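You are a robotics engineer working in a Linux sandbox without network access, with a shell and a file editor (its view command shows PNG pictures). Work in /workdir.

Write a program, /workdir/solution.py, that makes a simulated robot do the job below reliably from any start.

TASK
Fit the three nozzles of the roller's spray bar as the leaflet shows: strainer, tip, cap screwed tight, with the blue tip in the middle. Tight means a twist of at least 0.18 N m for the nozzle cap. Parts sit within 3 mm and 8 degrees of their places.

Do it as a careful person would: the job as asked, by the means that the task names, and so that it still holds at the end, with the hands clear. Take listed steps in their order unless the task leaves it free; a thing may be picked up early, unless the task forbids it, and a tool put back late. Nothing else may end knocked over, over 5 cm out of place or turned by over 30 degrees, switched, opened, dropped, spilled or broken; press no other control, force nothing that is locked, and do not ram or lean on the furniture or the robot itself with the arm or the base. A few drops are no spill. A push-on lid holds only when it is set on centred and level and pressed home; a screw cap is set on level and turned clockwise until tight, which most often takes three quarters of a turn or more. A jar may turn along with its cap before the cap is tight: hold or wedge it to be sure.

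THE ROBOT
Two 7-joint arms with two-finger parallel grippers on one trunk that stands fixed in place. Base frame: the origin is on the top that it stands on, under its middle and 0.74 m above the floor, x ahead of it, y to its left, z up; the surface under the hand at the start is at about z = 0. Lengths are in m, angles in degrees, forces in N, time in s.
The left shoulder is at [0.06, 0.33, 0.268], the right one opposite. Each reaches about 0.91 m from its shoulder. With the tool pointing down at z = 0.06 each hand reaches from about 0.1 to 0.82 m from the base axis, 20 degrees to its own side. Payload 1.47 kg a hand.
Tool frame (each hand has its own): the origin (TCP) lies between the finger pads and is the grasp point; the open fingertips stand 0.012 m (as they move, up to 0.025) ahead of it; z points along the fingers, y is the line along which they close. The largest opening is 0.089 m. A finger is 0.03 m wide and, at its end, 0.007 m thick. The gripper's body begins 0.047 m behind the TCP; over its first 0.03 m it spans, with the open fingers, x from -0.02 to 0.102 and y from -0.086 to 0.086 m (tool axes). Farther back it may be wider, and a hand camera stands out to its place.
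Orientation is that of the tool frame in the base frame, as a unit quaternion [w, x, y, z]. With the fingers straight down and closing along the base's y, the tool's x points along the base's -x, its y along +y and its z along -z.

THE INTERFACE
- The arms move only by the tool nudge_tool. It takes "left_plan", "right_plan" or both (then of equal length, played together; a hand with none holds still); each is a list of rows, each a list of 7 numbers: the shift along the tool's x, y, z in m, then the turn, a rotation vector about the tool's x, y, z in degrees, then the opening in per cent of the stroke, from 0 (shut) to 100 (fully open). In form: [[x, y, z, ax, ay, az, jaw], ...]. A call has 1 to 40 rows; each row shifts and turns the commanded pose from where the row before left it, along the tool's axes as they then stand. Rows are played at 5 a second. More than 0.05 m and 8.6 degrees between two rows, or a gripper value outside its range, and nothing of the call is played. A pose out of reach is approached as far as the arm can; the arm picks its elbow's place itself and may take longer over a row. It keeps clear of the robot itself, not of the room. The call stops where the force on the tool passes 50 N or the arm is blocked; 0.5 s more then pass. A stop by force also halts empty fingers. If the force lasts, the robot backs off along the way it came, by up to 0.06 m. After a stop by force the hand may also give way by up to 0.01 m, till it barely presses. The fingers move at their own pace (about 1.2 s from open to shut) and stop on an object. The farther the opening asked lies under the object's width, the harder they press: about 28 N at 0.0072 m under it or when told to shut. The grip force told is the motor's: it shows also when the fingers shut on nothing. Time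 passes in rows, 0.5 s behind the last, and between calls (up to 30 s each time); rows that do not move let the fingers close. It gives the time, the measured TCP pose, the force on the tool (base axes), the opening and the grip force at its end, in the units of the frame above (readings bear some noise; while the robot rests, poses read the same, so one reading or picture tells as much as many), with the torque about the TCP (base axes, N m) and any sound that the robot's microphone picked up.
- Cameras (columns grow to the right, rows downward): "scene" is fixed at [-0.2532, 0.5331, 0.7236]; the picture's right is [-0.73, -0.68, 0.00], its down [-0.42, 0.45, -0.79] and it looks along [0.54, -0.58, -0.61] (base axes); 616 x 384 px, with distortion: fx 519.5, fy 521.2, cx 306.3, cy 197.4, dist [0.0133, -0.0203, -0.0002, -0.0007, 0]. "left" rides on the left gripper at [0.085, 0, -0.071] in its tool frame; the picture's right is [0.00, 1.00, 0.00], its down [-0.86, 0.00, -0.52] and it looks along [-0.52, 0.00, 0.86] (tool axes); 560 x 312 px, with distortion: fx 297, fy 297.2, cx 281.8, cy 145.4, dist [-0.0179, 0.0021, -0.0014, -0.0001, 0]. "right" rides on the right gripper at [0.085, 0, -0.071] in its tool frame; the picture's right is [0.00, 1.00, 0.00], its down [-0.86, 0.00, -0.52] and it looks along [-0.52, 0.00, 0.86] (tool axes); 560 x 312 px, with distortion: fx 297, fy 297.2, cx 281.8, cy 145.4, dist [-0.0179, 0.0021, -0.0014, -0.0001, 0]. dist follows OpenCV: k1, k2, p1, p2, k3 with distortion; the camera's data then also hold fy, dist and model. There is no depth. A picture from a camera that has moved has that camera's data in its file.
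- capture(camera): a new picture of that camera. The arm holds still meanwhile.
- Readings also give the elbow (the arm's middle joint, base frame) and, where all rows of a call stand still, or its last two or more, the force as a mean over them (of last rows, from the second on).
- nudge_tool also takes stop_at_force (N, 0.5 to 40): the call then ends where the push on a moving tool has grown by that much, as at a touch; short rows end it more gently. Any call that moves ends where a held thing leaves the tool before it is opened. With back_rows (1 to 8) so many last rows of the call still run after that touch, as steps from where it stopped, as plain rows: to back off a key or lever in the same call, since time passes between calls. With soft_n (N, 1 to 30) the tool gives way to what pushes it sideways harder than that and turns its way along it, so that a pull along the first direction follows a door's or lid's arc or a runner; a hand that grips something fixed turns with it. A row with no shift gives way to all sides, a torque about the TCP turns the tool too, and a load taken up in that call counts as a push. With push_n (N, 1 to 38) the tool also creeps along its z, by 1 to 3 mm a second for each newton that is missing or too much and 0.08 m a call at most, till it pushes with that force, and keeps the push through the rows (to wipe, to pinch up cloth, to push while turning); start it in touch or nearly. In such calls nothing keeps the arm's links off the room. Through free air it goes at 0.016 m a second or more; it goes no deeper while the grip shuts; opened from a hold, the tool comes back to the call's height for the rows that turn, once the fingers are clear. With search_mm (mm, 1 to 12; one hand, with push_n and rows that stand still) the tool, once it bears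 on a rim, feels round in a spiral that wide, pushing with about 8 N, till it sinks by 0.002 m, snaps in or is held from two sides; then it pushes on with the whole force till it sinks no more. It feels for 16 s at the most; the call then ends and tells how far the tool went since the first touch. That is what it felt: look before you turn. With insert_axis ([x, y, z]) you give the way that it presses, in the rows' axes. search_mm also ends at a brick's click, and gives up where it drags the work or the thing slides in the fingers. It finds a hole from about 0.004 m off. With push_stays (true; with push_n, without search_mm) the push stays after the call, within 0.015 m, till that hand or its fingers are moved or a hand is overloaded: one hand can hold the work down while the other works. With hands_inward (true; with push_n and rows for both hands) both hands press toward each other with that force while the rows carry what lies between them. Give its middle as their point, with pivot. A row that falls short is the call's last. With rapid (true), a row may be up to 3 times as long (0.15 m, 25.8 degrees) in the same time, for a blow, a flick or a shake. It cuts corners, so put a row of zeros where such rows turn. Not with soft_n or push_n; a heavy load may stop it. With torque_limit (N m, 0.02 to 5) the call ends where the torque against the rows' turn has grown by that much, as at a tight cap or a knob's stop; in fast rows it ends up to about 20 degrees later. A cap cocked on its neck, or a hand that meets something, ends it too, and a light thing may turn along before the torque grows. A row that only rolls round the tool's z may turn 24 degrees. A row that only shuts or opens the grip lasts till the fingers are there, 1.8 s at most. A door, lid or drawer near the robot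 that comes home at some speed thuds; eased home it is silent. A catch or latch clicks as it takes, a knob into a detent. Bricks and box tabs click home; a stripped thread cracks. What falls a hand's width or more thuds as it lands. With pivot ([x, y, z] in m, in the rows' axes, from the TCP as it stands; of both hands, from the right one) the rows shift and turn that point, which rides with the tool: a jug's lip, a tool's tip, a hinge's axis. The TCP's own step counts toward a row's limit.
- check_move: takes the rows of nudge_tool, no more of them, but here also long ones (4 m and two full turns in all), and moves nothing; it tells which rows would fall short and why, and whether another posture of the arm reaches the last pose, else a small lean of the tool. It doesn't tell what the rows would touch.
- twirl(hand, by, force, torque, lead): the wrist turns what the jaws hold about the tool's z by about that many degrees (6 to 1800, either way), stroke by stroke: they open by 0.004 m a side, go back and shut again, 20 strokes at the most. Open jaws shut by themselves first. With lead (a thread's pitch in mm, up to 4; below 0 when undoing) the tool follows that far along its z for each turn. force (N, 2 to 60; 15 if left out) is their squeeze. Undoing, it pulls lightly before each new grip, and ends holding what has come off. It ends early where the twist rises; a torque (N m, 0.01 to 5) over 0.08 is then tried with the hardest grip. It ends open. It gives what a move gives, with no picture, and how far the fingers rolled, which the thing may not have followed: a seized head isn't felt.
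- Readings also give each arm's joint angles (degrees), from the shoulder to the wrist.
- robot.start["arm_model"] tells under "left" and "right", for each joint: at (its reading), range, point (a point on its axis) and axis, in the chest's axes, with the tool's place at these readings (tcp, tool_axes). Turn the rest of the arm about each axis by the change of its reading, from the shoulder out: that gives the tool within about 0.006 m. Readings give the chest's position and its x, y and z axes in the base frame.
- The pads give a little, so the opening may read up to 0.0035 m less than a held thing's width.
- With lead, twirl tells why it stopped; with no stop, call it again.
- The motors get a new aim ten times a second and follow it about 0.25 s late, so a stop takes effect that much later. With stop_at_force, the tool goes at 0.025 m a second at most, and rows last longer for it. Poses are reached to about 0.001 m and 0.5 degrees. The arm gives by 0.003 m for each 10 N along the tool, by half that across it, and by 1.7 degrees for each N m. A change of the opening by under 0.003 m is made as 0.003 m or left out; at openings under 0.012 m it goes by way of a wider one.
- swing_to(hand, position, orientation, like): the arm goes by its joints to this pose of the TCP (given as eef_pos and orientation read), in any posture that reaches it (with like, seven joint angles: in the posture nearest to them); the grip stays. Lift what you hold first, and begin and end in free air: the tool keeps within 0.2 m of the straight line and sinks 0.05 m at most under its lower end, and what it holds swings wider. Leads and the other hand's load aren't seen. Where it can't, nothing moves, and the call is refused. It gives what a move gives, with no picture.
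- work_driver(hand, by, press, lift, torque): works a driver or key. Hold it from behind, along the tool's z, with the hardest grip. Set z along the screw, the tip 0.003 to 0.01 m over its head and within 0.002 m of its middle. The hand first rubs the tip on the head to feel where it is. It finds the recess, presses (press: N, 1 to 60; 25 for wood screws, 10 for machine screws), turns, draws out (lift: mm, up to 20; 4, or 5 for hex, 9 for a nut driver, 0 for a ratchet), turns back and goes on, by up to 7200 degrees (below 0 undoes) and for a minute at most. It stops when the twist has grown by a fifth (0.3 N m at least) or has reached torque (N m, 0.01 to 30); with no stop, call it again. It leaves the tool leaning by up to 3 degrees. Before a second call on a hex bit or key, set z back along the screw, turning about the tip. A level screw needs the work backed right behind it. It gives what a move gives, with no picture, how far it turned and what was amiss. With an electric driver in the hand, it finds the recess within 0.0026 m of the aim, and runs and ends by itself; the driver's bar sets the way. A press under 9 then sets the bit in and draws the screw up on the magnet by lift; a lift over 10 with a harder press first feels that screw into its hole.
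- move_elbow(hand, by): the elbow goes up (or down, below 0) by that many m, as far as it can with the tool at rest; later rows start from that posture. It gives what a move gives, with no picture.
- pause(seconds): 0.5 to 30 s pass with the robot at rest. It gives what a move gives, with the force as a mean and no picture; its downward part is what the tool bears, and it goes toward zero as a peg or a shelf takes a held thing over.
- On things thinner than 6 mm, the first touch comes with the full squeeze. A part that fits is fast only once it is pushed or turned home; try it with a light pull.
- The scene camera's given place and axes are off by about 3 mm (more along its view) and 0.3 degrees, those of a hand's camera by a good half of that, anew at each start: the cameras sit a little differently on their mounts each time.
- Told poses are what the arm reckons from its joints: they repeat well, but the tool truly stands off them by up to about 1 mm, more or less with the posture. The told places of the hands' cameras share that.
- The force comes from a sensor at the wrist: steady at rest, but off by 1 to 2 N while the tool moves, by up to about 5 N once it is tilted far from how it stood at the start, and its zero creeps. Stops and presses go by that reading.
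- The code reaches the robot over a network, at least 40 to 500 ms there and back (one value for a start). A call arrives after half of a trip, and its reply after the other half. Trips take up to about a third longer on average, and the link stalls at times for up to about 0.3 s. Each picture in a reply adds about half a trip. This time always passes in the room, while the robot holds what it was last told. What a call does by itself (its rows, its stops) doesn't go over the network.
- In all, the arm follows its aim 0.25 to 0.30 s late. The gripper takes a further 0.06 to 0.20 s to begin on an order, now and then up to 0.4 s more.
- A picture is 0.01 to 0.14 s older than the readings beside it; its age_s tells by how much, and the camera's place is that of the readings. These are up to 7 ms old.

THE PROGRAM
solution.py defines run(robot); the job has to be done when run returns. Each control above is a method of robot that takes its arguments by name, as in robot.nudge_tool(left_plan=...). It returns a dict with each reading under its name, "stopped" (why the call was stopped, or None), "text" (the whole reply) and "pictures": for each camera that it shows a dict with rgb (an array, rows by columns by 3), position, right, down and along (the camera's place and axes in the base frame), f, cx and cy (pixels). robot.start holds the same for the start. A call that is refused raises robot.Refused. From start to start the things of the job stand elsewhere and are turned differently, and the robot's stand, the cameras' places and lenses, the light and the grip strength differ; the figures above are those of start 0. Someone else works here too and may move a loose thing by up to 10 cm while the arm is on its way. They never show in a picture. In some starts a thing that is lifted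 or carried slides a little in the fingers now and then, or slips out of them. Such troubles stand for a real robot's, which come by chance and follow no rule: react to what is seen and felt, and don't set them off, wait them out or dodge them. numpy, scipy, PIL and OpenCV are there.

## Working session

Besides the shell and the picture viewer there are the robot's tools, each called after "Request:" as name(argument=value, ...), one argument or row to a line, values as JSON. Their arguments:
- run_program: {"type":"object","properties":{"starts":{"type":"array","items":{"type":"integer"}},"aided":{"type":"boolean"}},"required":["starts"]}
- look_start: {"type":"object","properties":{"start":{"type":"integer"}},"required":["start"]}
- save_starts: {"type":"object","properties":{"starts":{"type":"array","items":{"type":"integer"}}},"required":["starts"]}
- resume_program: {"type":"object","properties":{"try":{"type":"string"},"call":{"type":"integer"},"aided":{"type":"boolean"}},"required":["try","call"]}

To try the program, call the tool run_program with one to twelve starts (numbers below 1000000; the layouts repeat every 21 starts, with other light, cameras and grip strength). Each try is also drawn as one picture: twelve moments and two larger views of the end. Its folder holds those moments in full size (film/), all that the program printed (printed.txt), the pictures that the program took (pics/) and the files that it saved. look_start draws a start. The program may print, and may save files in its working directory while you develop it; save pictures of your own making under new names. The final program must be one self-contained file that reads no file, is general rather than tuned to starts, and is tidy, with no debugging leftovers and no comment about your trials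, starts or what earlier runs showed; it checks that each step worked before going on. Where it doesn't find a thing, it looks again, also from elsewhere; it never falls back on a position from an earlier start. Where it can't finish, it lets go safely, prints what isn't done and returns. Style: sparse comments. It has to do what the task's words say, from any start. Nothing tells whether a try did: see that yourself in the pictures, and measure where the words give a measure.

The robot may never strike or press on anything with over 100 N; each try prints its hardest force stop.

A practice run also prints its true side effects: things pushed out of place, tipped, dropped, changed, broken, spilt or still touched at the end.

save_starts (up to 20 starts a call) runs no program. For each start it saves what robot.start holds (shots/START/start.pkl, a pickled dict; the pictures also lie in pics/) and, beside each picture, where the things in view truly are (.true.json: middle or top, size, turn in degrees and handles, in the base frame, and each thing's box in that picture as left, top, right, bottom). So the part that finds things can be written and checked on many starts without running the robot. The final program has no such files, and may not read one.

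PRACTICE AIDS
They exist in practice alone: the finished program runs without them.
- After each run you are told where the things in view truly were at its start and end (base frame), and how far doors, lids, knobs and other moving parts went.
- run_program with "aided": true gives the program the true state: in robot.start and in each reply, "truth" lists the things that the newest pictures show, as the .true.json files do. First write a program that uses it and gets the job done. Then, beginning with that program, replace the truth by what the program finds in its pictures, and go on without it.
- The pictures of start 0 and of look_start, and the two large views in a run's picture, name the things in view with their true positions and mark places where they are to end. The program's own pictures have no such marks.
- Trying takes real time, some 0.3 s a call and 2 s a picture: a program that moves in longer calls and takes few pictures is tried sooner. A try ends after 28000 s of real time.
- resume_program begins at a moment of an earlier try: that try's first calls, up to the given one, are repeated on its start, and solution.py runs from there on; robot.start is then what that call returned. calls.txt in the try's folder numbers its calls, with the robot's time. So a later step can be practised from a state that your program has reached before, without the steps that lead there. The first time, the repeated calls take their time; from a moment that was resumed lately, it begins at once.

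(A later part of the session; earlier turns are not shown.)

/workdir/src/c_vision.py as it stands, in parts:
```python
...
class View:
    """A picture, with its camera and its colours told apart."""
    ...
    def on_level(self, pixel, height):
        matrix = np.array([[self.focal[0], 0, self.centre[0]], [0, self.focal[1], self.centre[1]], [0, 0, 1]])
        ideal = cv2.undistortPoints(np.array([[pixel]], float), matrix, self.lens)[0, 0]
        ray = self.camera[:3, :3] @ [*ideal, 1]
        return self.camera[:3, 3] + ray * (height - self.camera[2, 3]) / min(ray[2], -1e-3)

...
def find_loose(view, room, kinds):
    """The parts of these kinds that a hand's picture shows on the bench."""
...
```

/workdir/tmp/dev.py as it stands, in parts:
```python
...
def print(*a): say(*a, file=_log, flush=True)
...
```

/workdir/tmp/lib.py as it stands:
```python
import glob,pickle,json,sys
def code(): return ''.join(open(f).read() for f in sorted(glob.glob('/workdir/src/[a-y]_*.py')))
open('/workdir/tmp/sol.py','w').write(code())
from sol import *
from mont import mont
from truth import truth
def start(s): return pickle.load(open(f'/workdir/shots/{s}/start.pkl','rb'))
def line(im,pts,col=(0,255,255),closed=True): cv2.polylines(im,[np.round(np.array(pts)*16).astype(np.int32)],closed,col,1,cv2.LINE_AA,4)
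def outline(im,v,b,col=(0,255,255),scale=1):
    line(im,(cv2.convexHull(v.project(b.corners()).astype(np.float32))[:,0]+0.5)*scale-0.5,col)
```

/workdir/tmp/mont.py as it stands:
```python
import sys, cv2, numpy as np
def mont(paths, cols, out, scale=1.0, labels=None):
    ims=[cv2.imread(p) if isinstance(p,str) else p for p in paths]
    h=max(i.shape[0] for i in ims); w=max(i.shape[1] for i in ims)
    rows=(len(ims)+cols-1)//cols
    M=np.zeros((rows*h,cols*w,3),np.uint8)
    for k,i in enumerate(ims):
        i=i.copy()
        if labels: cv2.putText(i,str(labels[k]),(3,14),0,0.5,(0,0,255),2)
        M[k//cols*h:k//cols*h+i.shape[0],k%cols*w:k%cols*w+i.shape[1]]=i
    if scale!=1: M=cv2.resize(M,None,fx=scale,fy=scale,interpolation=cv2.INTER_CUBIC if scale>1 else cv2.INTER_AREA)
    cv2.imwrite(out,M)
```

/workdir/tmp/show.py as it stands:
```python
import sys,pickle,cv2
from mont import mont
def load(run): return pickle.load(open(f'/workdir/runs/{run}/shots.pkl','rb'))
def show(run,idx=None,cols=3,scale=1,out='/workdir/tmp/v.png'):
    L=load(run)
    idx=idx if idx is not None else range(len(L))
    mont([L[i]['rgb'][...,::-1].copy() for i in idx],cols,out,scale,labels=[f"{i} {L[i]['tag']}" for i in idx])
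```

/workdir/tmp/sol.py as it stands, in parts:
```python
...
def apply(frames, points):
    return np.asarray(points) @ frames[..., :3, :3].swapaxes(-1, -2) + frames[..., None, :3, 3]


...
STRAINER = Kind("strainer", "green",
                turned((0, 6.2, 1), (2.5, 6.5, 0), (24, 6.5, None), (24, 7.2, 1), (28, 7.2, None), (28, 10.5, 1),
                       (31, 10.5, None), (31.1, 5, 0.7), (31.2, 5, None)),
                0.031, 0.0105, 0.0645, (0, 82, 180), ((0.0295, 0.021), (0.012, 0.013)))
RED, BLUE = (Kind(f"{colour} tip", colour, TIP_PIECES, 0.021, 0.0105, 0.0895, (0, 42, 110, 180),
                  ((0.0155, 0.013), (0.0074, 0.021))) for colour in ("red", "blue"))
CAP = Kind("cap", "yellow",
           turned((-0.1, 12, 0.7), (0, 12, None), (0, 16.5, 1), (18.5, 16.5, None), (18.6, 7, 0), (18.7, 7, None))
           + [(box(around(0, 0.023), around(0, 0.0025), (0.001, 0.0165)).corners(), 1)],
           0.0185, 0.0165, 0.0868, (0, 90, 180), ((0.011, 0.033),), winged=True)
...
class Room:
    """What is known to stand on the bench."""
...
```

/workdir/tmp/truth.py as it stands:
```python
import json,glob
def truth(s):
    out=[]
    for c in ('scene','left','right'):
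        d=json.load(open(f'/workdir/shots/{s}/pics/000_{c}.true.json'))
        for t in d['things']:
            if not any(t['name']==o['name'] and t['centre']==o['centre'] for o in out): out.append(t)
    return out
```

Request:
run_program(
  starts=[1,6,8,13,14,15,18,7,12,19],
  aided=true,
)

```text
start 1: the program ran to its end; ended at 0 s after 0 calls; force stops 0; side effects: none; picture: runs/017_start1/film.png
truly, at the start (base frame, m): nozzle strainer middle [0.175, 0.009, 0.016], turned 90.0 degrees; red spray tip middle [0.588, -0.273, 0.011], turned 123.0 degrees; nozzle strainer middle [0.061, 0.136, 0.016], turned 164.0 degrees; blue spray tip middle [0.449, -0.399, 0.01], turned 112.0 degrees; nozzle strainer middle [0.331, -0.31, 0.016], turned -161.0 degrees; red spray tip middle [0.448, -0.527, 0.011], turned 134.0 degrees; nozzle cap middle [0.364, -0.233, 0.009], turned 89.0 degrees; nozzle cap middle [0.256, -0.224, 0.009], turned -159.0 degrees; nozzle cap middle [0.11, -0.235, 0.009], turned 166.0 degrees; spray bar leaflet middle [0.583, 0.001, 0.133], turned -65.0 degrees
truly, at the end (base frame, m): nozzle strainer middle [0.175, 0.009, 0.016], turned 90.0 degrees; red spray tip middle [0.588, -0.273, 0.011], turned 123.0 degrees; nozzle strainer middle [0.061, 0.136, 0.016], turned 164.0 degrees; blue spray tip middle [0.449, -0.399, 0.01], turned 112.0 degrees; nozzle strainer middle [0.331, -0.31, 0.016], turned -161.0 degrees; red spray tip middle [0.448, -0.527, 0.011], turned 134.0 degrees; nozzle cap middle [0.364, -0.233, 0.009], turned 89.0 degrees; nozzle cap middle [0.256, -0.224, 0.009], turned -159.0 degrees; nozzle cap middle [0.11, -0.235, 0.009], turned 166.0 degrees; spray bar leaflet middle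 [0.583, 0.001, 0.133], turned -65.0 degrees
Traceback (most recent call last):
  File "solution.py", line 905, in run
    for arm in job.arms: job.park(arm)
                         ~~~~~~~~^^^^^
  File "solution.py", line 820, in park
    arm.travel(posture)
    ~~~~~~~~~~^^^^^^^^^
  File "solution.py", line 754, in travel
    way = self.route(start, posture)
  File "solution.py", line 737, in route
    raise Trouble(f"there is no free way for the {self.name} arm")
<run_path>.Trouble: there is no free way for the left arm

start 6: the program ran to its end; ended at 0 s after 0 calls; force stops 0; side effects: none; picture: runs/017_start6/film.png
truly, at the start (base frame, m): nozzle strainer middle [0.284, -0.309, 0.016], turned 130.0 degrees; red spray tip middle [0.366, -0.469, 0.011], turned 136.0 degrees; nozzle strainer middle [0.1, -0.231, 0.016], turned -163.0 degrees; blue spray tip middle [0.368, -0.336, 0.011], turned 65.0 degrees; nozzle strainer middle [0.323, -0.415, 0.016], turned 86.0 degrees; red spray tip middle [0.504, -0.304, 0.011], turned -55.0 degrees; nozzle cap middle [0.206, -0.292, 0.009], turned -52.0 degrees; nozzle cap middle [0.323, -0.16, 0.009], turned -98.0 degrees; nozzle cap middle [0.493, -0.548, 0.009], turned 50.0 degrees; spray bar leaflet middle [0.624, -0.051, 0.133], turned -29.0 degrees
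truly, at the end (base frame, m): nozzle strainer middle [0.284, -0.309, 0.016], turned 130.0 degrees; red spray tip middle [0.366, -0.469, 0.011], turned 136.0 degrees; nozzle strainer middle [0.1, -0.231, 0.016], turned -163.0 degrees; blue spray tip middle [0.368, -0.336, 0.011], turned 65.0 degrees; nozzle strainer middle [0.323, -0.415, 0.016], turned 86.0 degrees; red spray tip middle [0.504, -0.304, 0.011], turned -55.0 degrees; nozzle cap middle [0.206, -0.292, 0.009], turned -52.0 degrees; nozzle cap middle [0.323, -0.16, 0.009], turned -98.0 degrees; nozzle cap middle [0.493, -0.548, 0.009], turned 50.0 degrees; spray bar leaflet middle [0.624, -0.051, 0.133], turned -29.0 degrees
Traceback (most recent call last):
  File "solution.py", line 905, in run
    for arm in job.arms: job.park(arm)
                         ~~~~~~~~^^^^^
  File "solution.py", line 820, in park
    arm.travel(posture)
    ~~~~~~~~~~^^^^^^^^^
  File "solution.py", line 754, in travel
    way = self.route(start, posture)
  File "solution.py", line 737, in route
    raise Trouble(f"there is no free way for the {self.name} arm")
<run_path>.Trouble: there is no free way for the left arm

start 8: the program ran to its end; ended at 140 s after 71 calls; force stops 0; side effects: none; picture: runs/017_start8/film.png
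truly, at the start (base frame, m): nozzle strainer middle [0.175, 0.195, 0.016], turned 111.0 degrees; red spray tip middle [0.215, -0.135, 0.015], turned -90.0 degrees; nozzle strainer middle [0.278, 0.31, 0.016], turned 26.0 degrees; blue spray tip middle [0.252, -0.051, 0.009], turned -100.0 degrees; nozzle strainer middle [0.294, 0.165, 0.016], turned -169.0 degrees; red spray tip middle [0.159, -0.216, 0.011], turned 27.0 degrees; nozzle cap middle [0.291, 0.374, 0.009], turned -95.0 degrees; nozzle cap middle [0.313, -0.157, 0.009], turned -153.0 degrees; spray bar leaflet middle [0.545, 0.115, 0.133], turned -97.0 degrees; hose clips box middle [0.665, 0.57, 0.045], turned -84.0 degrees
truly, at the end (base frame, m): nozzle strainer middle [0.175, 0.195, 0.016], turned 111.0 degrees; red spray tip middle [0.215, -0.135, 0.015], turned -90.0 degrees; nozzle strainer middle [0.278, 0.31, 0.016], turned 26.0 degrees; blue spray tip middle [0.252, -0.051, 0.009], turned -100.0 degrees; nozzle strainer middle [0.294, 0.165, 0.016], turned -169.0 degrees; red spray tip middle [0.159, -0.216, 0.011], turned 27.0 degrees; nozzle cap middle [0.291, 0.374, 0.009], turned -95.0 degrees; nozzle cap middle [0.313, -0.157, 0.009], turned -153.0 degrees; spray bar leaflet middle [0.545, 0.115, 0.133], turned -97.0 degrees

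start 13: the program ran to its end; ended at 4 s after 1 calls; force stops 0; side effects: none; picture: runs/017_start13/film.png
truly, at the start (base frame, m): nozzle strainer middle [0.501, 0.612, 0.016], turned -6.0 degrees; red spray tip middle [0.277, 0.085, 0.011], turned -45.0 degrees; nozzle strainer middle [0.337, 0.507, 0.016], turned -12.0 degrees; blue spray tip middle [0.261, 0.175, 0.015], turned -158.0 degrees; nozzle strainer middle [0.41, 0.33, 0.016], turned 97.0 degrees; red spray tip middle [0.076, 0.077, 0.011], turned -160.0 degrees; nozzle cap middle [0.34, 0.184, 0.009], turned -13.0 degrees; nozzle cap middle [0.275, 0.349, 0.009], turned 49.0 degrees; nozzle cap middle [0.378, 0.257, 0.009], turned 126.0 degrees; spray bar leaflet middle [0.616, 0.115, 0.133], turned -151.0 degrees
truly, at the end (base frame, m): nozzle strainer middle [0.501, 0.612, 0.016], turned -6.0 degrees; red spray tip middle [0.277, 0.085, 0.011], turned -45.0 degrees; nozzle strainer middle [0.337, 0.507, 0.016], turned -12.0 degrees; blue spray tip middle [0.261, 0.175, 0.015], turned -158.0 degrees; nozzle strainer middle [0.41, 0.33, 0.016], turned 97.0 degrees; red spray tip middle [0.076, 0.077, 0.011], turned -160.0 degrees; nozzle cap middle [0.34, 0.184, 0.009], turned -13.0 degrees; nozzle cap middle [0.275, 0.349, 0.009], turned 49.0 degrees; nozzle cap middle [0.378, 0.257, 0.009], turned 126.0 degrees; spray bar leaflet middle [0.616, 0.115, 0.133], turned -151.0 degrees
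Traceback (most recent call last):
  File "solution.py", line 905, in run
    for arm in job.arms: job.park(arm)
                         ~~~~~~~~^^^^^
  File "solution.py", line 820, in park
    arm.travel(posture)
    ~~~~~~~~~~^^^^^^^^^
  File "solution.py", line 754, in travel
    way = self.route(start, posture)
  File "solution.py", line 737, in route
    raise Trouble(f"there is no free way for the {self.name} arm")
<run_path>.Trouble: there is no free way for the right arm

start 14: the program ran to its end; ended at 23 s after 15 calls; force stops 0; side effects: none; picture: runs/017_start14/film.png
truly, at the start (base frame, m): nozzle strainer middle [0.13, 0.095, 0.016], turned 123.0 degrees; red spray tip middle [0.243, -0.228, 0.011], turned 35.0 degrees; nozzle strainer middle [0.089, -0.14, 0.016], turned 52.0 degrees; nozzle strainer middle [0.219, -0.074, 0.016], turned 24.0 degrees; nozzle cap middle [0.08, -0.076, 0.009], turned 10.0 degrees; nozzle cap middle [0.137, -0.238, 0.009], turned 148.0 degrees; nozzle cap middle [0.155, -0.123, 0.009], turned -82.0 degrees; spray bar leaflet middle [0.463, -0.242, 0.133], turned -98.0 degrees; penetrating oil can middle [0.615, -0.67, 0.099], turned -90.0 degrees
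truly, at the end (base frame, m): nozzle strainer middle [0.13, 0.095, 0.016], turned 123.0 degrees; red spray tip middle [0.243, -0.228, 0.011], turned 35.0 degrees; nozzle strainer middle [0.089, -0.14, 0.016], turned 52.0 degrees; blue spray tip middle [0.01, -0.196, 0.011], turned -37.0 degrees; nozzle strainer middle [0.219, -0.074, 0.016], turned 24.0 degrees; red spray tip middle [0.105, -0.48, 0.011], turned -150.0 degrees; nozzle cap middle [0.08, -0.076, 0.009], turned 10.0 degrees; nozzle cap middle [0.137, -0.238, 0.009], turned 148.0 degrees; nozzle cap middle [0.155, -0.123, 0.009], turned -82.0 degrees
 t, 1))
                         ~~~~~~~~~~~~~^^^^^^
  File "solution.py", line 809, in look_down
    return self.look_from(tools, 2 * abs(np.sin(np.radians(yaws))))
           ~~~~~~~~~~~~~~^^^^^^^^^^^^^^^^^^^^^^^^^^^^^^^^^^^^^^^^^^
  File "solution.py", line 803, in look_from
    arm.travel(posture, tools[index])
    ~~~~~~~~~~^^^^^^^^^^^^^^^^^^^^^^^
  File "solution.py", line 754, in travel
    way = self.route(start, posture)
  File "solution.py", line 737, in route
    raise Trouble(f"there is no free way for the {self.name} arm")
<run_path>.Trouble: there is no free way for the left arm

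start 15: the program ran to its end; ended at 122 s after 68 calls; force stops 0; side effects: none; picture: runs/017_start15/film.png
truly, at the start (base frame, m): nozzle strainer middle [0.115, 0.178, 0.016], turned 88.0 degrees; red spray tip middle [0.172, -0.281, 0.009], turned 73.0 degrees; nozzle strainer middle [0.2, 0.102, 0.02], turned 21.0 degrees; blue spray tip middle [0.206, -0.104, 0.011], turned -133.0 degrees; nozzle strainer middle [0.15, 0.015, 0.016], turned 95.0 degrees; red spray tip middle [0.318, -0.425, 0.011], turned -91.0 degrees; nozzle cap middle [0.273, 0.007, 0.009], turned 134.0 degrees; nozzle cap middle [0.274, 0.218, 0.009], turned -145.0 degrees; nozzle cap middle [0.097, 0.081, 0.009], turned 119.0 degrees; spray bar leaflet middle [0.562, -0.085, 0.133], turned -107.0 degrees
truly, at the end (base frame, m): nozzle strainer middle [0.115, 0.178, 0.016], turned 88.0 degrees; red spray tip middle [0.172, -0.281, 0.009], turned 73.0 degrees; nozzle strainer middle [0.2, 0.102, 0.02], turned 21.0 degrees; blue spray tip middle [0.206, -0.104, 0.011], turned -133.0 degrees; nozzle strainer middle [0.15, 0.015, 0.016], turned 95.0 degrees; nozzle cap middle [0.273, 0.007, 0.009], turned 134.0 degrees; nozzle cap middle [0.274, 0.218, 0.009], turned -145.0 degrees; nozzle cap middle [0.097, 0.081, 0.009], turned 119.0 degrees; spray bar leaflet middle [0.562, -0.085, 0.133], turned -107.0 degrees

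start 18: the program ran to its end; ended at 129 s after 68 calls; force stops 0; side effects: none; picture: runs/017_start18/film.png
truly, at the start (base frame, m): nozzle strainer middle [0.294, 0.346, 0.016], turned -144.0 degrees; red spray tip middle [0.173, -0.159, 0.011], turned -130.0 degrees; nozzle strainer middle [0.331, 0.229, 0.016], turned 46.0 degrees; blue spray tip middle [0.082, -0.121, 0.011], turned 164.0 degrees; nozzle strainer middle [0.137, 0.015, 0.016], turned 4.0 degrees; red spray tip middle [0.24, -0.367, 0.01], turned 11.0 degrees; nozzle cap middle [0.128, -0.051, 0.009], turned 140.0 degrees; nozzle cap middle [0.017, 0.115, 0.009], turned 156.0 degrees; nozzle cap middle [0.147, 0.096, 0.009], turned -143.0 degrees; spray bar leaflet middle [0.482, -0.059, 0.133], turned -92.0 degrees; hose clips box middle [0.665, 0.42, 0.045], turned -84.0 degrees
truly, at the end (base frame, m): nozzle strainer middle [0.294, 0.346, 0.016], turned -144.0 degrees; red spray tip middle [0.173, -0.159, 0.011], turned -130.0 degrees; nozzle strainer middle [0.331, 0.229, 0.016], turned 46.0 degrees; blue spray tip middle [0.082, -0.121, 0.011], turned 164.0 degrees; nozzle strainer middle [0.137, 0.015, 0.016], turned 4.0 degrees; red spray tip middle [0.24, -0.367, 0.01], turned 11.0 degrees; nozzle cap middle [0.128, -0.051, 0.009], turned 140.0 degrees; nozzle cap middle [0.017, 0.115, 0.009], turned 156.0 degrees; nozzle cap middle [0.147, 0.096, 0.009], turned -143.0 degrees; spray bar leaflet middle [0.482, -0.059, 0.133], turned -92.0 degrees

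start 7: the program ran to its end; ended at 125 s after 69 calls; force stops 0; side effects: none; picture: runs/017_start7/film.png
truly, at the start (base frame, m): nozzle strainer middle [0.095, 0.075, 0.016], turned 152.0 degrees; red spray tip middle [0.205, -0.069, 0.011], turned 129.0 degrees; nozzle strainer middle [0.177, 0.158, 0.016], turned -54.0 degrees; blue spray tip middle [0.137, -0.07, 0.011], turned -124.0 degrees; nozzle strainer middle [0.358, 0.333, 0.016], turned -166.0 degrees; nozzle cap middle [0.392, 0.279, 0.009], turned -153.0 degrees; nozzle cap middle [0.172, 0.007, 0.009], turned 156.0 degrees; nozzle cap middle [0.222, -0.126, 0.009], turned 93.0 degrees; spray bar leaflet middle [0.463, 0.007, 0.133], turned -98.0 degrees; hose clips box middle [0.665, 0.42, 0.045], turned -84.0 degrees
truly, at the end (base frame, m): nozzle strainer middle [0.095, 0.075, 0.016], turned 152.0 degrees; red spray tip middle [0.205, -0.069, 0.011], turned 129.0 degrees; nozzle strainer middle [0.177, 0.158, 0.016], turned -54.0 degrees; blue spray tip middle [0.137, -0.07, 0.011], turned -124.0 degrees; nozzle strainer middle [0.358, 0.333, 0.016], turned -166.0 degrees; nozzle cap middle [0.392, 0.279, 0.009], turned -153.0 degrees; nozzle cap middle [0.172, 0.007, 0.009], turned 156.0 degrees; nozzle cap middle [0.222, -0.126, 0.009], turned 93.0 degrees; spray bar leaflet middle [0.463, 0.007, 0.133], turned -98.0 degrees

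start 12: the program ran to its end; ended at 133 s after 74 calls; force stops 0; side effects: none; picture: runs/017_start12/film.png
truly, at the start (base frame, m): nozzle strainer middle [0.204, 0.229, 0.02], turned -136.0 degrees; red spray tip middle [0.185, -0.162, 0.011], turned 8.0 degrees; nozzle strainer middle [0.237, -0.13, 0.016], turned 61.0 degrees; blue spray tip middle [0.148, -0.094, 0.011], turned 28.0 degrees; nozzle strainer middle [0.222, -0.007, 0.016], turned -149.0 degrees; red spray tip middle [0.19, -0.416, 0.011], turned 61.0 degrees; nozzle cap middle [0.143, 0.16, 0.009], turned 81.0 degrees; nozzle cap middle [0.294, 0.177, 0.009], turned -7.0 degrees; nozzle cap middle [0.095, 0.017, 0.009], turned -105.0 degrees; spray bar leaflet middle [0.533, -0.138, 0.133], turned -72.0 degrees; hose clips box middle [0.665, 0.37, 0.045], turned -84.0 degrees
truly, at the end (base frame, m): nozzle strainer middle [0.204, 0.229, 0.02], turned -136.0 degrees; red spray tip middle [0.185, -0.162, 0.011], turned 8.0 degrees; nozzle strainer middle [0.237, -0.13, 0.016], turned 61.0 degrees; blue spray tip middle [0.148, -0.094, 0.011], turned 28.0 degrees; nozzle strainer middle [0.222, -0.007, 0.016], turned -149.0 degrees; red spray tip middle [0.19, -0.416, 0.011], turned 61.0 degrees; nozzle cap middle [0.143, 0.16, 0.009], turned 81.0 degrees; nozzle cap middle [0.294, 0.177, 0.009], turned -7.0 degrees; nozzle cap middle [0.095, 0.017, 0.009], turned -105.0 degrees; spray bar leaflet middle [0.533, -0.138, 0.133], turned -72.0 degrees

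start 19: the program ran to its end; ended at 0 s after 0 calls; force stops 0; side effects: none; picture: runs/017_start19/film.png
truly, at the start (base frame, m): nozzle strainer middle [0.071, -0.157, 0.016], turned 141.0 degrees; red spray tip middle [0.244, -0.411, 0.011], turned -49.0 degrees; nozzle strainer middle [0.331, -0.249, 0.016], turned -136.0 degrees; blue spray tip middle [0.282, -0.187, 0.011], turned -120.0 degrees; nozzle strainer middle [0.425, -0.293, 0.016], turned -30.0 degrees; red spray tip middle [0.55, -0.336, 0.011], turned -123.0 degrees; nozzle cap middle [0.355, -0.458, 0.009], turned 91.0 degrees; nozzle cap middle [0.137, -0.005, 0.009], turned -4.0 degrees; nozzle cap middle [0.348, -0.327, 0.009], turned -119.0 degrees; spray bar leaflet middle [0.505, -0.096, 0.133], turned -42.0 degrees
truly, at the end (base frame, m): nozzle strainer middle [0.071, -0.157, 0.016], turned 141.0 degrees; red spray tip middle [0.244, -0.411, 0.011], turned -49.0 degrees; nozzle strainer middle [0.331, -0.249, 0.016], turned -136.0 degrees; blue spray tip middle [0.282, -0.187, 0.011], turned -120.0 degrees; nozzle strainer middle [0.425, -0.293, 0.016], turned -30.0 degrees; red spray tip middle [0.55, -0.336, 0.011], turned -123.0 degrees; nozzle cap middle [0.355, -0.458, 0.009], turned 91.0 degrees; nozzle cap middle [0.137, -0.005, 0.009], turned -4.0 degrees; nozzle cap middle [0.348, -0.327, 0.009], turned -119.0 degrees; spray bar leaflet middle [0.505, -0.096, 0.133], turned -42.0 degrees
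Traceback (most recent call last):
  File "solution.py", line 905, in run
    for arm in job.arms: job.park(arm)
                         ~~~~~~~~^^^^^
  File "solution.py", line 820, in park
    arm.travel(posture)
    ~~~~~~~~~~^^^^^^^^^
  File "solution.py", line 754, in travel
    way = self.route(start, posture)
  File "solution.py", line 737, in route
    raise Trouble(f"there is no free way for the {self.name} arm")
<run_path>.Trouble: there is no free way for the left arm
```

```bash
cd /workdir/tmp; cat > t8.py <<'E'
from lib import *
import time
from show import load
B=pickle.load(open('bars.pkl','rb'))
d=start(30); v=View(d['pictures']['scene']); bar=B[30][0]
for px in ((57,303),(0,205)):
    p=v.on_level(px,0); c=v.camera[:3,3]; a,b=apply(inv(bar),[c,p]); print('wall',b.round(2),(a+(b-a)*(0.46-a[0])/(b[0]-a[0])).round(2))
KINDS={'nozzle strainer':STRAINER,'red spray tip':RED,'blue spray tip':BLUE,'nozzle cap':CAP}
def view(c):
    v=View(c); v.tool,v.opening=c['tool'],c['opening']; return v
for run in ['016_start0']+['017_start%d'%s for s in (8,15,18,7,12)]:
    L=load(run); room=Room(*L[0]['final']); T=[]
    for c in L:
        for t in c['truth'] if isinstance(c['truth'],list) else c['truth']['things']:
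            if t['name'] in KINDS and not any(t['centre']==o['centre'] for o in T): T.append(t)
    print(run,len(T),[l for l in open(f'../runs/{run}/log.txt') if l.startswith('mount')])
    hits={i:[] for i in range(len(T))}; t0=time.time()
    for k,c in enumerate(L[:7]):
        if c['tag']!='look_from': continue
        for p in find_loose(view(c),room,(STRAINER,RED,BLUE,CAP)):
            e=[norm(p.middle-t['centre']) if KINDS[t['name']] is p.kind else 9 for t in T]; i=int(np.argmin(e))
            if e[i]<0.02: hits[i].append('%d:%.0fmm/%.2f%s'%(k,e[i]*1e3,p.score,'' if abs(p.tilt-T[i]['tilt'])<8 else '/T%.0f'%p.tilt))
            else: print('   FALSE',k,p.kind.name,apply(inv(room.bar),[p.middle]).round(3),round(p.score,2))
    for i,t in enumerate(T): print('  ',t['name'][-8:] if 'tip' not in t['name'] else t['name'][:4],t['tilt'],' '.join(hits[i]))
    print('  %.1fs'%(time.time()-t0))
E
python t8.py
```

```text
wall [0.44 0.68 0.  ] [ 0.46  0.67 -0.02]
wall [0.96 0.5  0.  ] [0.46 0.66 0.42]
016_start0 9 ['mount [ 84.6  -0.2 -69.4] [0.3 0.4 1.4]\n', 'mount [ 85.3  -0.4 -68.2] [-0.4  0.1  2.2]\n']
   FALSE 3 strainer [[-0.065  0.127  0.009]] 0.82
   strainer 0 0:3mm/0.82 1:3mm/0.82 5:1mm/0.75 6:3mm/0.83
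   red  0 0:2mm/0.89 1:4mm/0.86 2:5mm/0.84 3:1mm/0.90 4:1mm/0.90
   strainer 0 0:1mm/0.81 1:3mm/0.77 3:1mm/0.78 4:1mm/0.70 6:3mm/0.79
   blue 0 0:3mm/0.66 1:4mm/0.82 6:4mm/0.60
   strainer 0 0:2mm/0.81 1:3mm/0.83 2:3mm/0.88 3:2mm/0.78 5:1mm/0.79 6:2mm/0.82
   red  0 0:1mm/0.87 4:1mm/0.84
   zzle cap 0 0:8mm/0.80/T90 1:3mm/0.79
   zzle cap 0 0:2mm/0.70/T180 1:3mm/0.81 3:1mm/0.85 6:3mm/0.77
   zzle cap 0 0:1mm/0.74 1:3mm/0.82 2:4mm/0.85 3:1mm/0.74 4:11mm/0.58/T90 6:3mm/0.82
  3.1s
017_start8 9 ['mount [ 84.2  -2.8 -67.6] [-0.4 -1.9  3.3]\n', 'mount [ 82.5  -0.6 -71.4] [-3.4 -0.5 -0.5]\n']
   strainer 0 0:2mm/0.78 1:3mm/0.77 2:2mm/0.80 3:3mm/0.77 6:2mm/0.79
   red  0 0:3mm/0.68 3:2mm/0.66 4:3mm/0.68 6:4mm/0.69
   strainer 0 1:3mm/0.77 5:2mm/0.77 6:3mm/0.76
   blue 110 0:3mm/0.74 1:3mm/0.83 3:2mm/0.77 4:5mm/0.82 6:3mm/0.79
   strainer 0 0:2mm/0.77 1:4mm/0.78 6:2mm/0.74
   red  0 0:3mm/0.88 3:2mm/0.85 4:2mm/0.88 6:4mm/0.86
   zzle cap 0 0:3mm/0.75 1:4mm/0.81 2:2mm/0.81 3:2mm/0.73 6:2mm/0.79
   zzle cap 0 1:2mm/0.77 5:2mm/0.83 6:11mm/0.80/T90
   zzle cap 0 0:4mm/0.73 3:2mm/0.79 4:2mm/0.69 6:4mm/0.85
  3.3s
017_start15 9 ['mount [ 86.4  -0.7 -71.9] [ 0.6 -0.9 -1.1]\n', 'mount [ 83.8  -0.7 -70. ] [-1.  -1.7  0.8]\n']
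   FALSE 0 strainer [[-0.173  0.089  0.009]] 0.74
   strainer 0 1:2mm/0.86 2:2mm/0.88 5:1mm/0.87 6:3mm/0.88
   red  110 0:2mm/0.93 3:1mm/0.87 6:1mm/0.88
   strainer 0 0:16mm/0.79 1:12mm/0.90 2:12mm/0.89 3:15mm/0.81 5:16mm/0.84 6:14mm/0.86
   blue 0 0:2mm/0.62 1:2mm/0.78 2:3mm/0.85 3:2mm/0.62
   strainer 0 1:2mm/0.86 2:2mm/0.84 3:1mm/0.85 6:2mm/0.88
   red  0 0:2mm/0.88 6:1mm/0.90
   zzle cap 0 0:1mm/0.70 1:1mm/0.84 2:2mm/0.82 5:0mm/0.92 6:2mm/0.67
   zzle cap 0 1:2mm/0.80 2:2mm/0.79 5:2mm/0.84 6:10mm/0.74/T90
   zzle cap 0 0:3mm/0.72/T180 1:1mm/0.76 2:2mm/0.72 3:1mm/0.65/T180 5:11mm/0.64/T90
  3.6s
017_start18 9 ['mount [ 84.5   0.9 -69.5] [-1.2  0.   1.3]\n', 'mount [ 84.2   1.1 -68.6] [0.1 0.5 2.2]\n']
   strainer 0 1:3mm/0.84 5:2mm/0.76
   red  0 0:3mm/0.90 1:3mm/0.90 2:2mm/0.90 3:2mm/0.90 6:3mm/0.93
   strainer 0 1:2mm/0.81 2:2mm/0.82 6:5mm/0.83
   blue 0 0:3mm/0.71 2:3mm/0.79 3:2mm/0.73 6:2mm/0.87
   strainer 0 1:2mm/0.81 2:1mm/0.80 3:2mm/0.85 6:3mm/0.81
   red  42 0:2mm/0.87/T110 3:3mm/0.86 4:4mm/0.84/T0 6:5mm/0.89
   zzle cap 0 2:2mm/0.74 3:2mm/0.65/T180 6:3mm/0.77
   zzle cap 0 1:5mm/0.84 2:2mm/0.77
   zzle cap 0 1:2mm/0.77 2:1mm/0.76 5:2mm/0.86 6:3mm/0.76
  2.8s
017_start7 9 ['mount [ 84.9  -1.5 -69.8] [ 0.7 -2.6  1.2]\n', 'mount [ 84.8   0.2 -70.9] [ 0.3  1.1 -0. ]\n']
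   FALSE 0 strainer [[-0.147  0.232  0.009]] 0.77
   strainer 0 0:3mm/0.82 1:2mm/0.86 2:3mm/0.90 3:3mm/0.84 5:4mm/0.80 6:2mm/0.84
   red  0 0:2mm/0.90 1:2mm/0.91 3:3mm/0.86 6:1mm/0.82
   strainer 0 1:1mm/0.84 2:3mm/0.81 5:4mm/0.77 6:1mm/0.80
   blue 0 0:2mm/0.81 2:2mm/0.83 3:3mm/0.72 6:1mm/0.73
   strainer 0 1:1mm/0.82 5:4mm/0.78
   zzle cap 0 1:1mm/0.82 5:5mm/0.83
   zzle cap 0 0:2mm/0.65 1:2mm/0.85 2:2mm/0.83 3:3mm/0.66 5:5mm/0.91 6:1mm/0.71
   zzle cap 0 0:1mm/0.69 1:1mm/0.87 2:10mm/0.76/T90 3:3mm/0.73 6:1mm/0.78
   red  0 3:2mm/0.87 4:3mm/0.90 6:1mm/0.89
  3.1s
017_start12 9 ['mount [ 84.1  -1.5 -70.5] [-0.6 -2.2  0.6]\n', 'mount [ 84.3   1.5 -69.4] [0.3 2.3 1.2]\n']
   strainer 0 1:12mm/0.84 5:12mm/0.80 6:15mm/0.75
   red  0 0:4mm/0.88 1:4mm/0.89 2:3mm/0.89 3:3mm/0.83 6:3mm/0.80
   strainer 0 0:3mm/0.79 1:3mm/0.79 3:4mm/0.82 6:3mm/0.77
   blue 0 1:4mm/0.90 2:3mm/0.87 3:2mm/0.82 6:3mm/0.78
   strainer 0 0:3mm/0.77 1:4mm/0.74 2:2mm/0.77 3:2mm/0.79 6:3mm/0.77
   red  0 0:4mm/0.90 3:2mm/0.83 4:3mm/0.85 6:5mm/0.86
   zzle cap 0 1:4mm/0.82 2:2mm/0.81 5:4mm/0.82 6:3mm/0.73
   zzle cap 0 1:4mm/0.81 2:2mm/0.83 5:4mm/0.80 6:3mm/0.83
   zzle cap 0 0:3mm/0.80 1:4mm/0.82 2:3mm/0.81 3:3mm/0.74 5:4mm/0.84 6:3mm/0.79
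  3.4s
```

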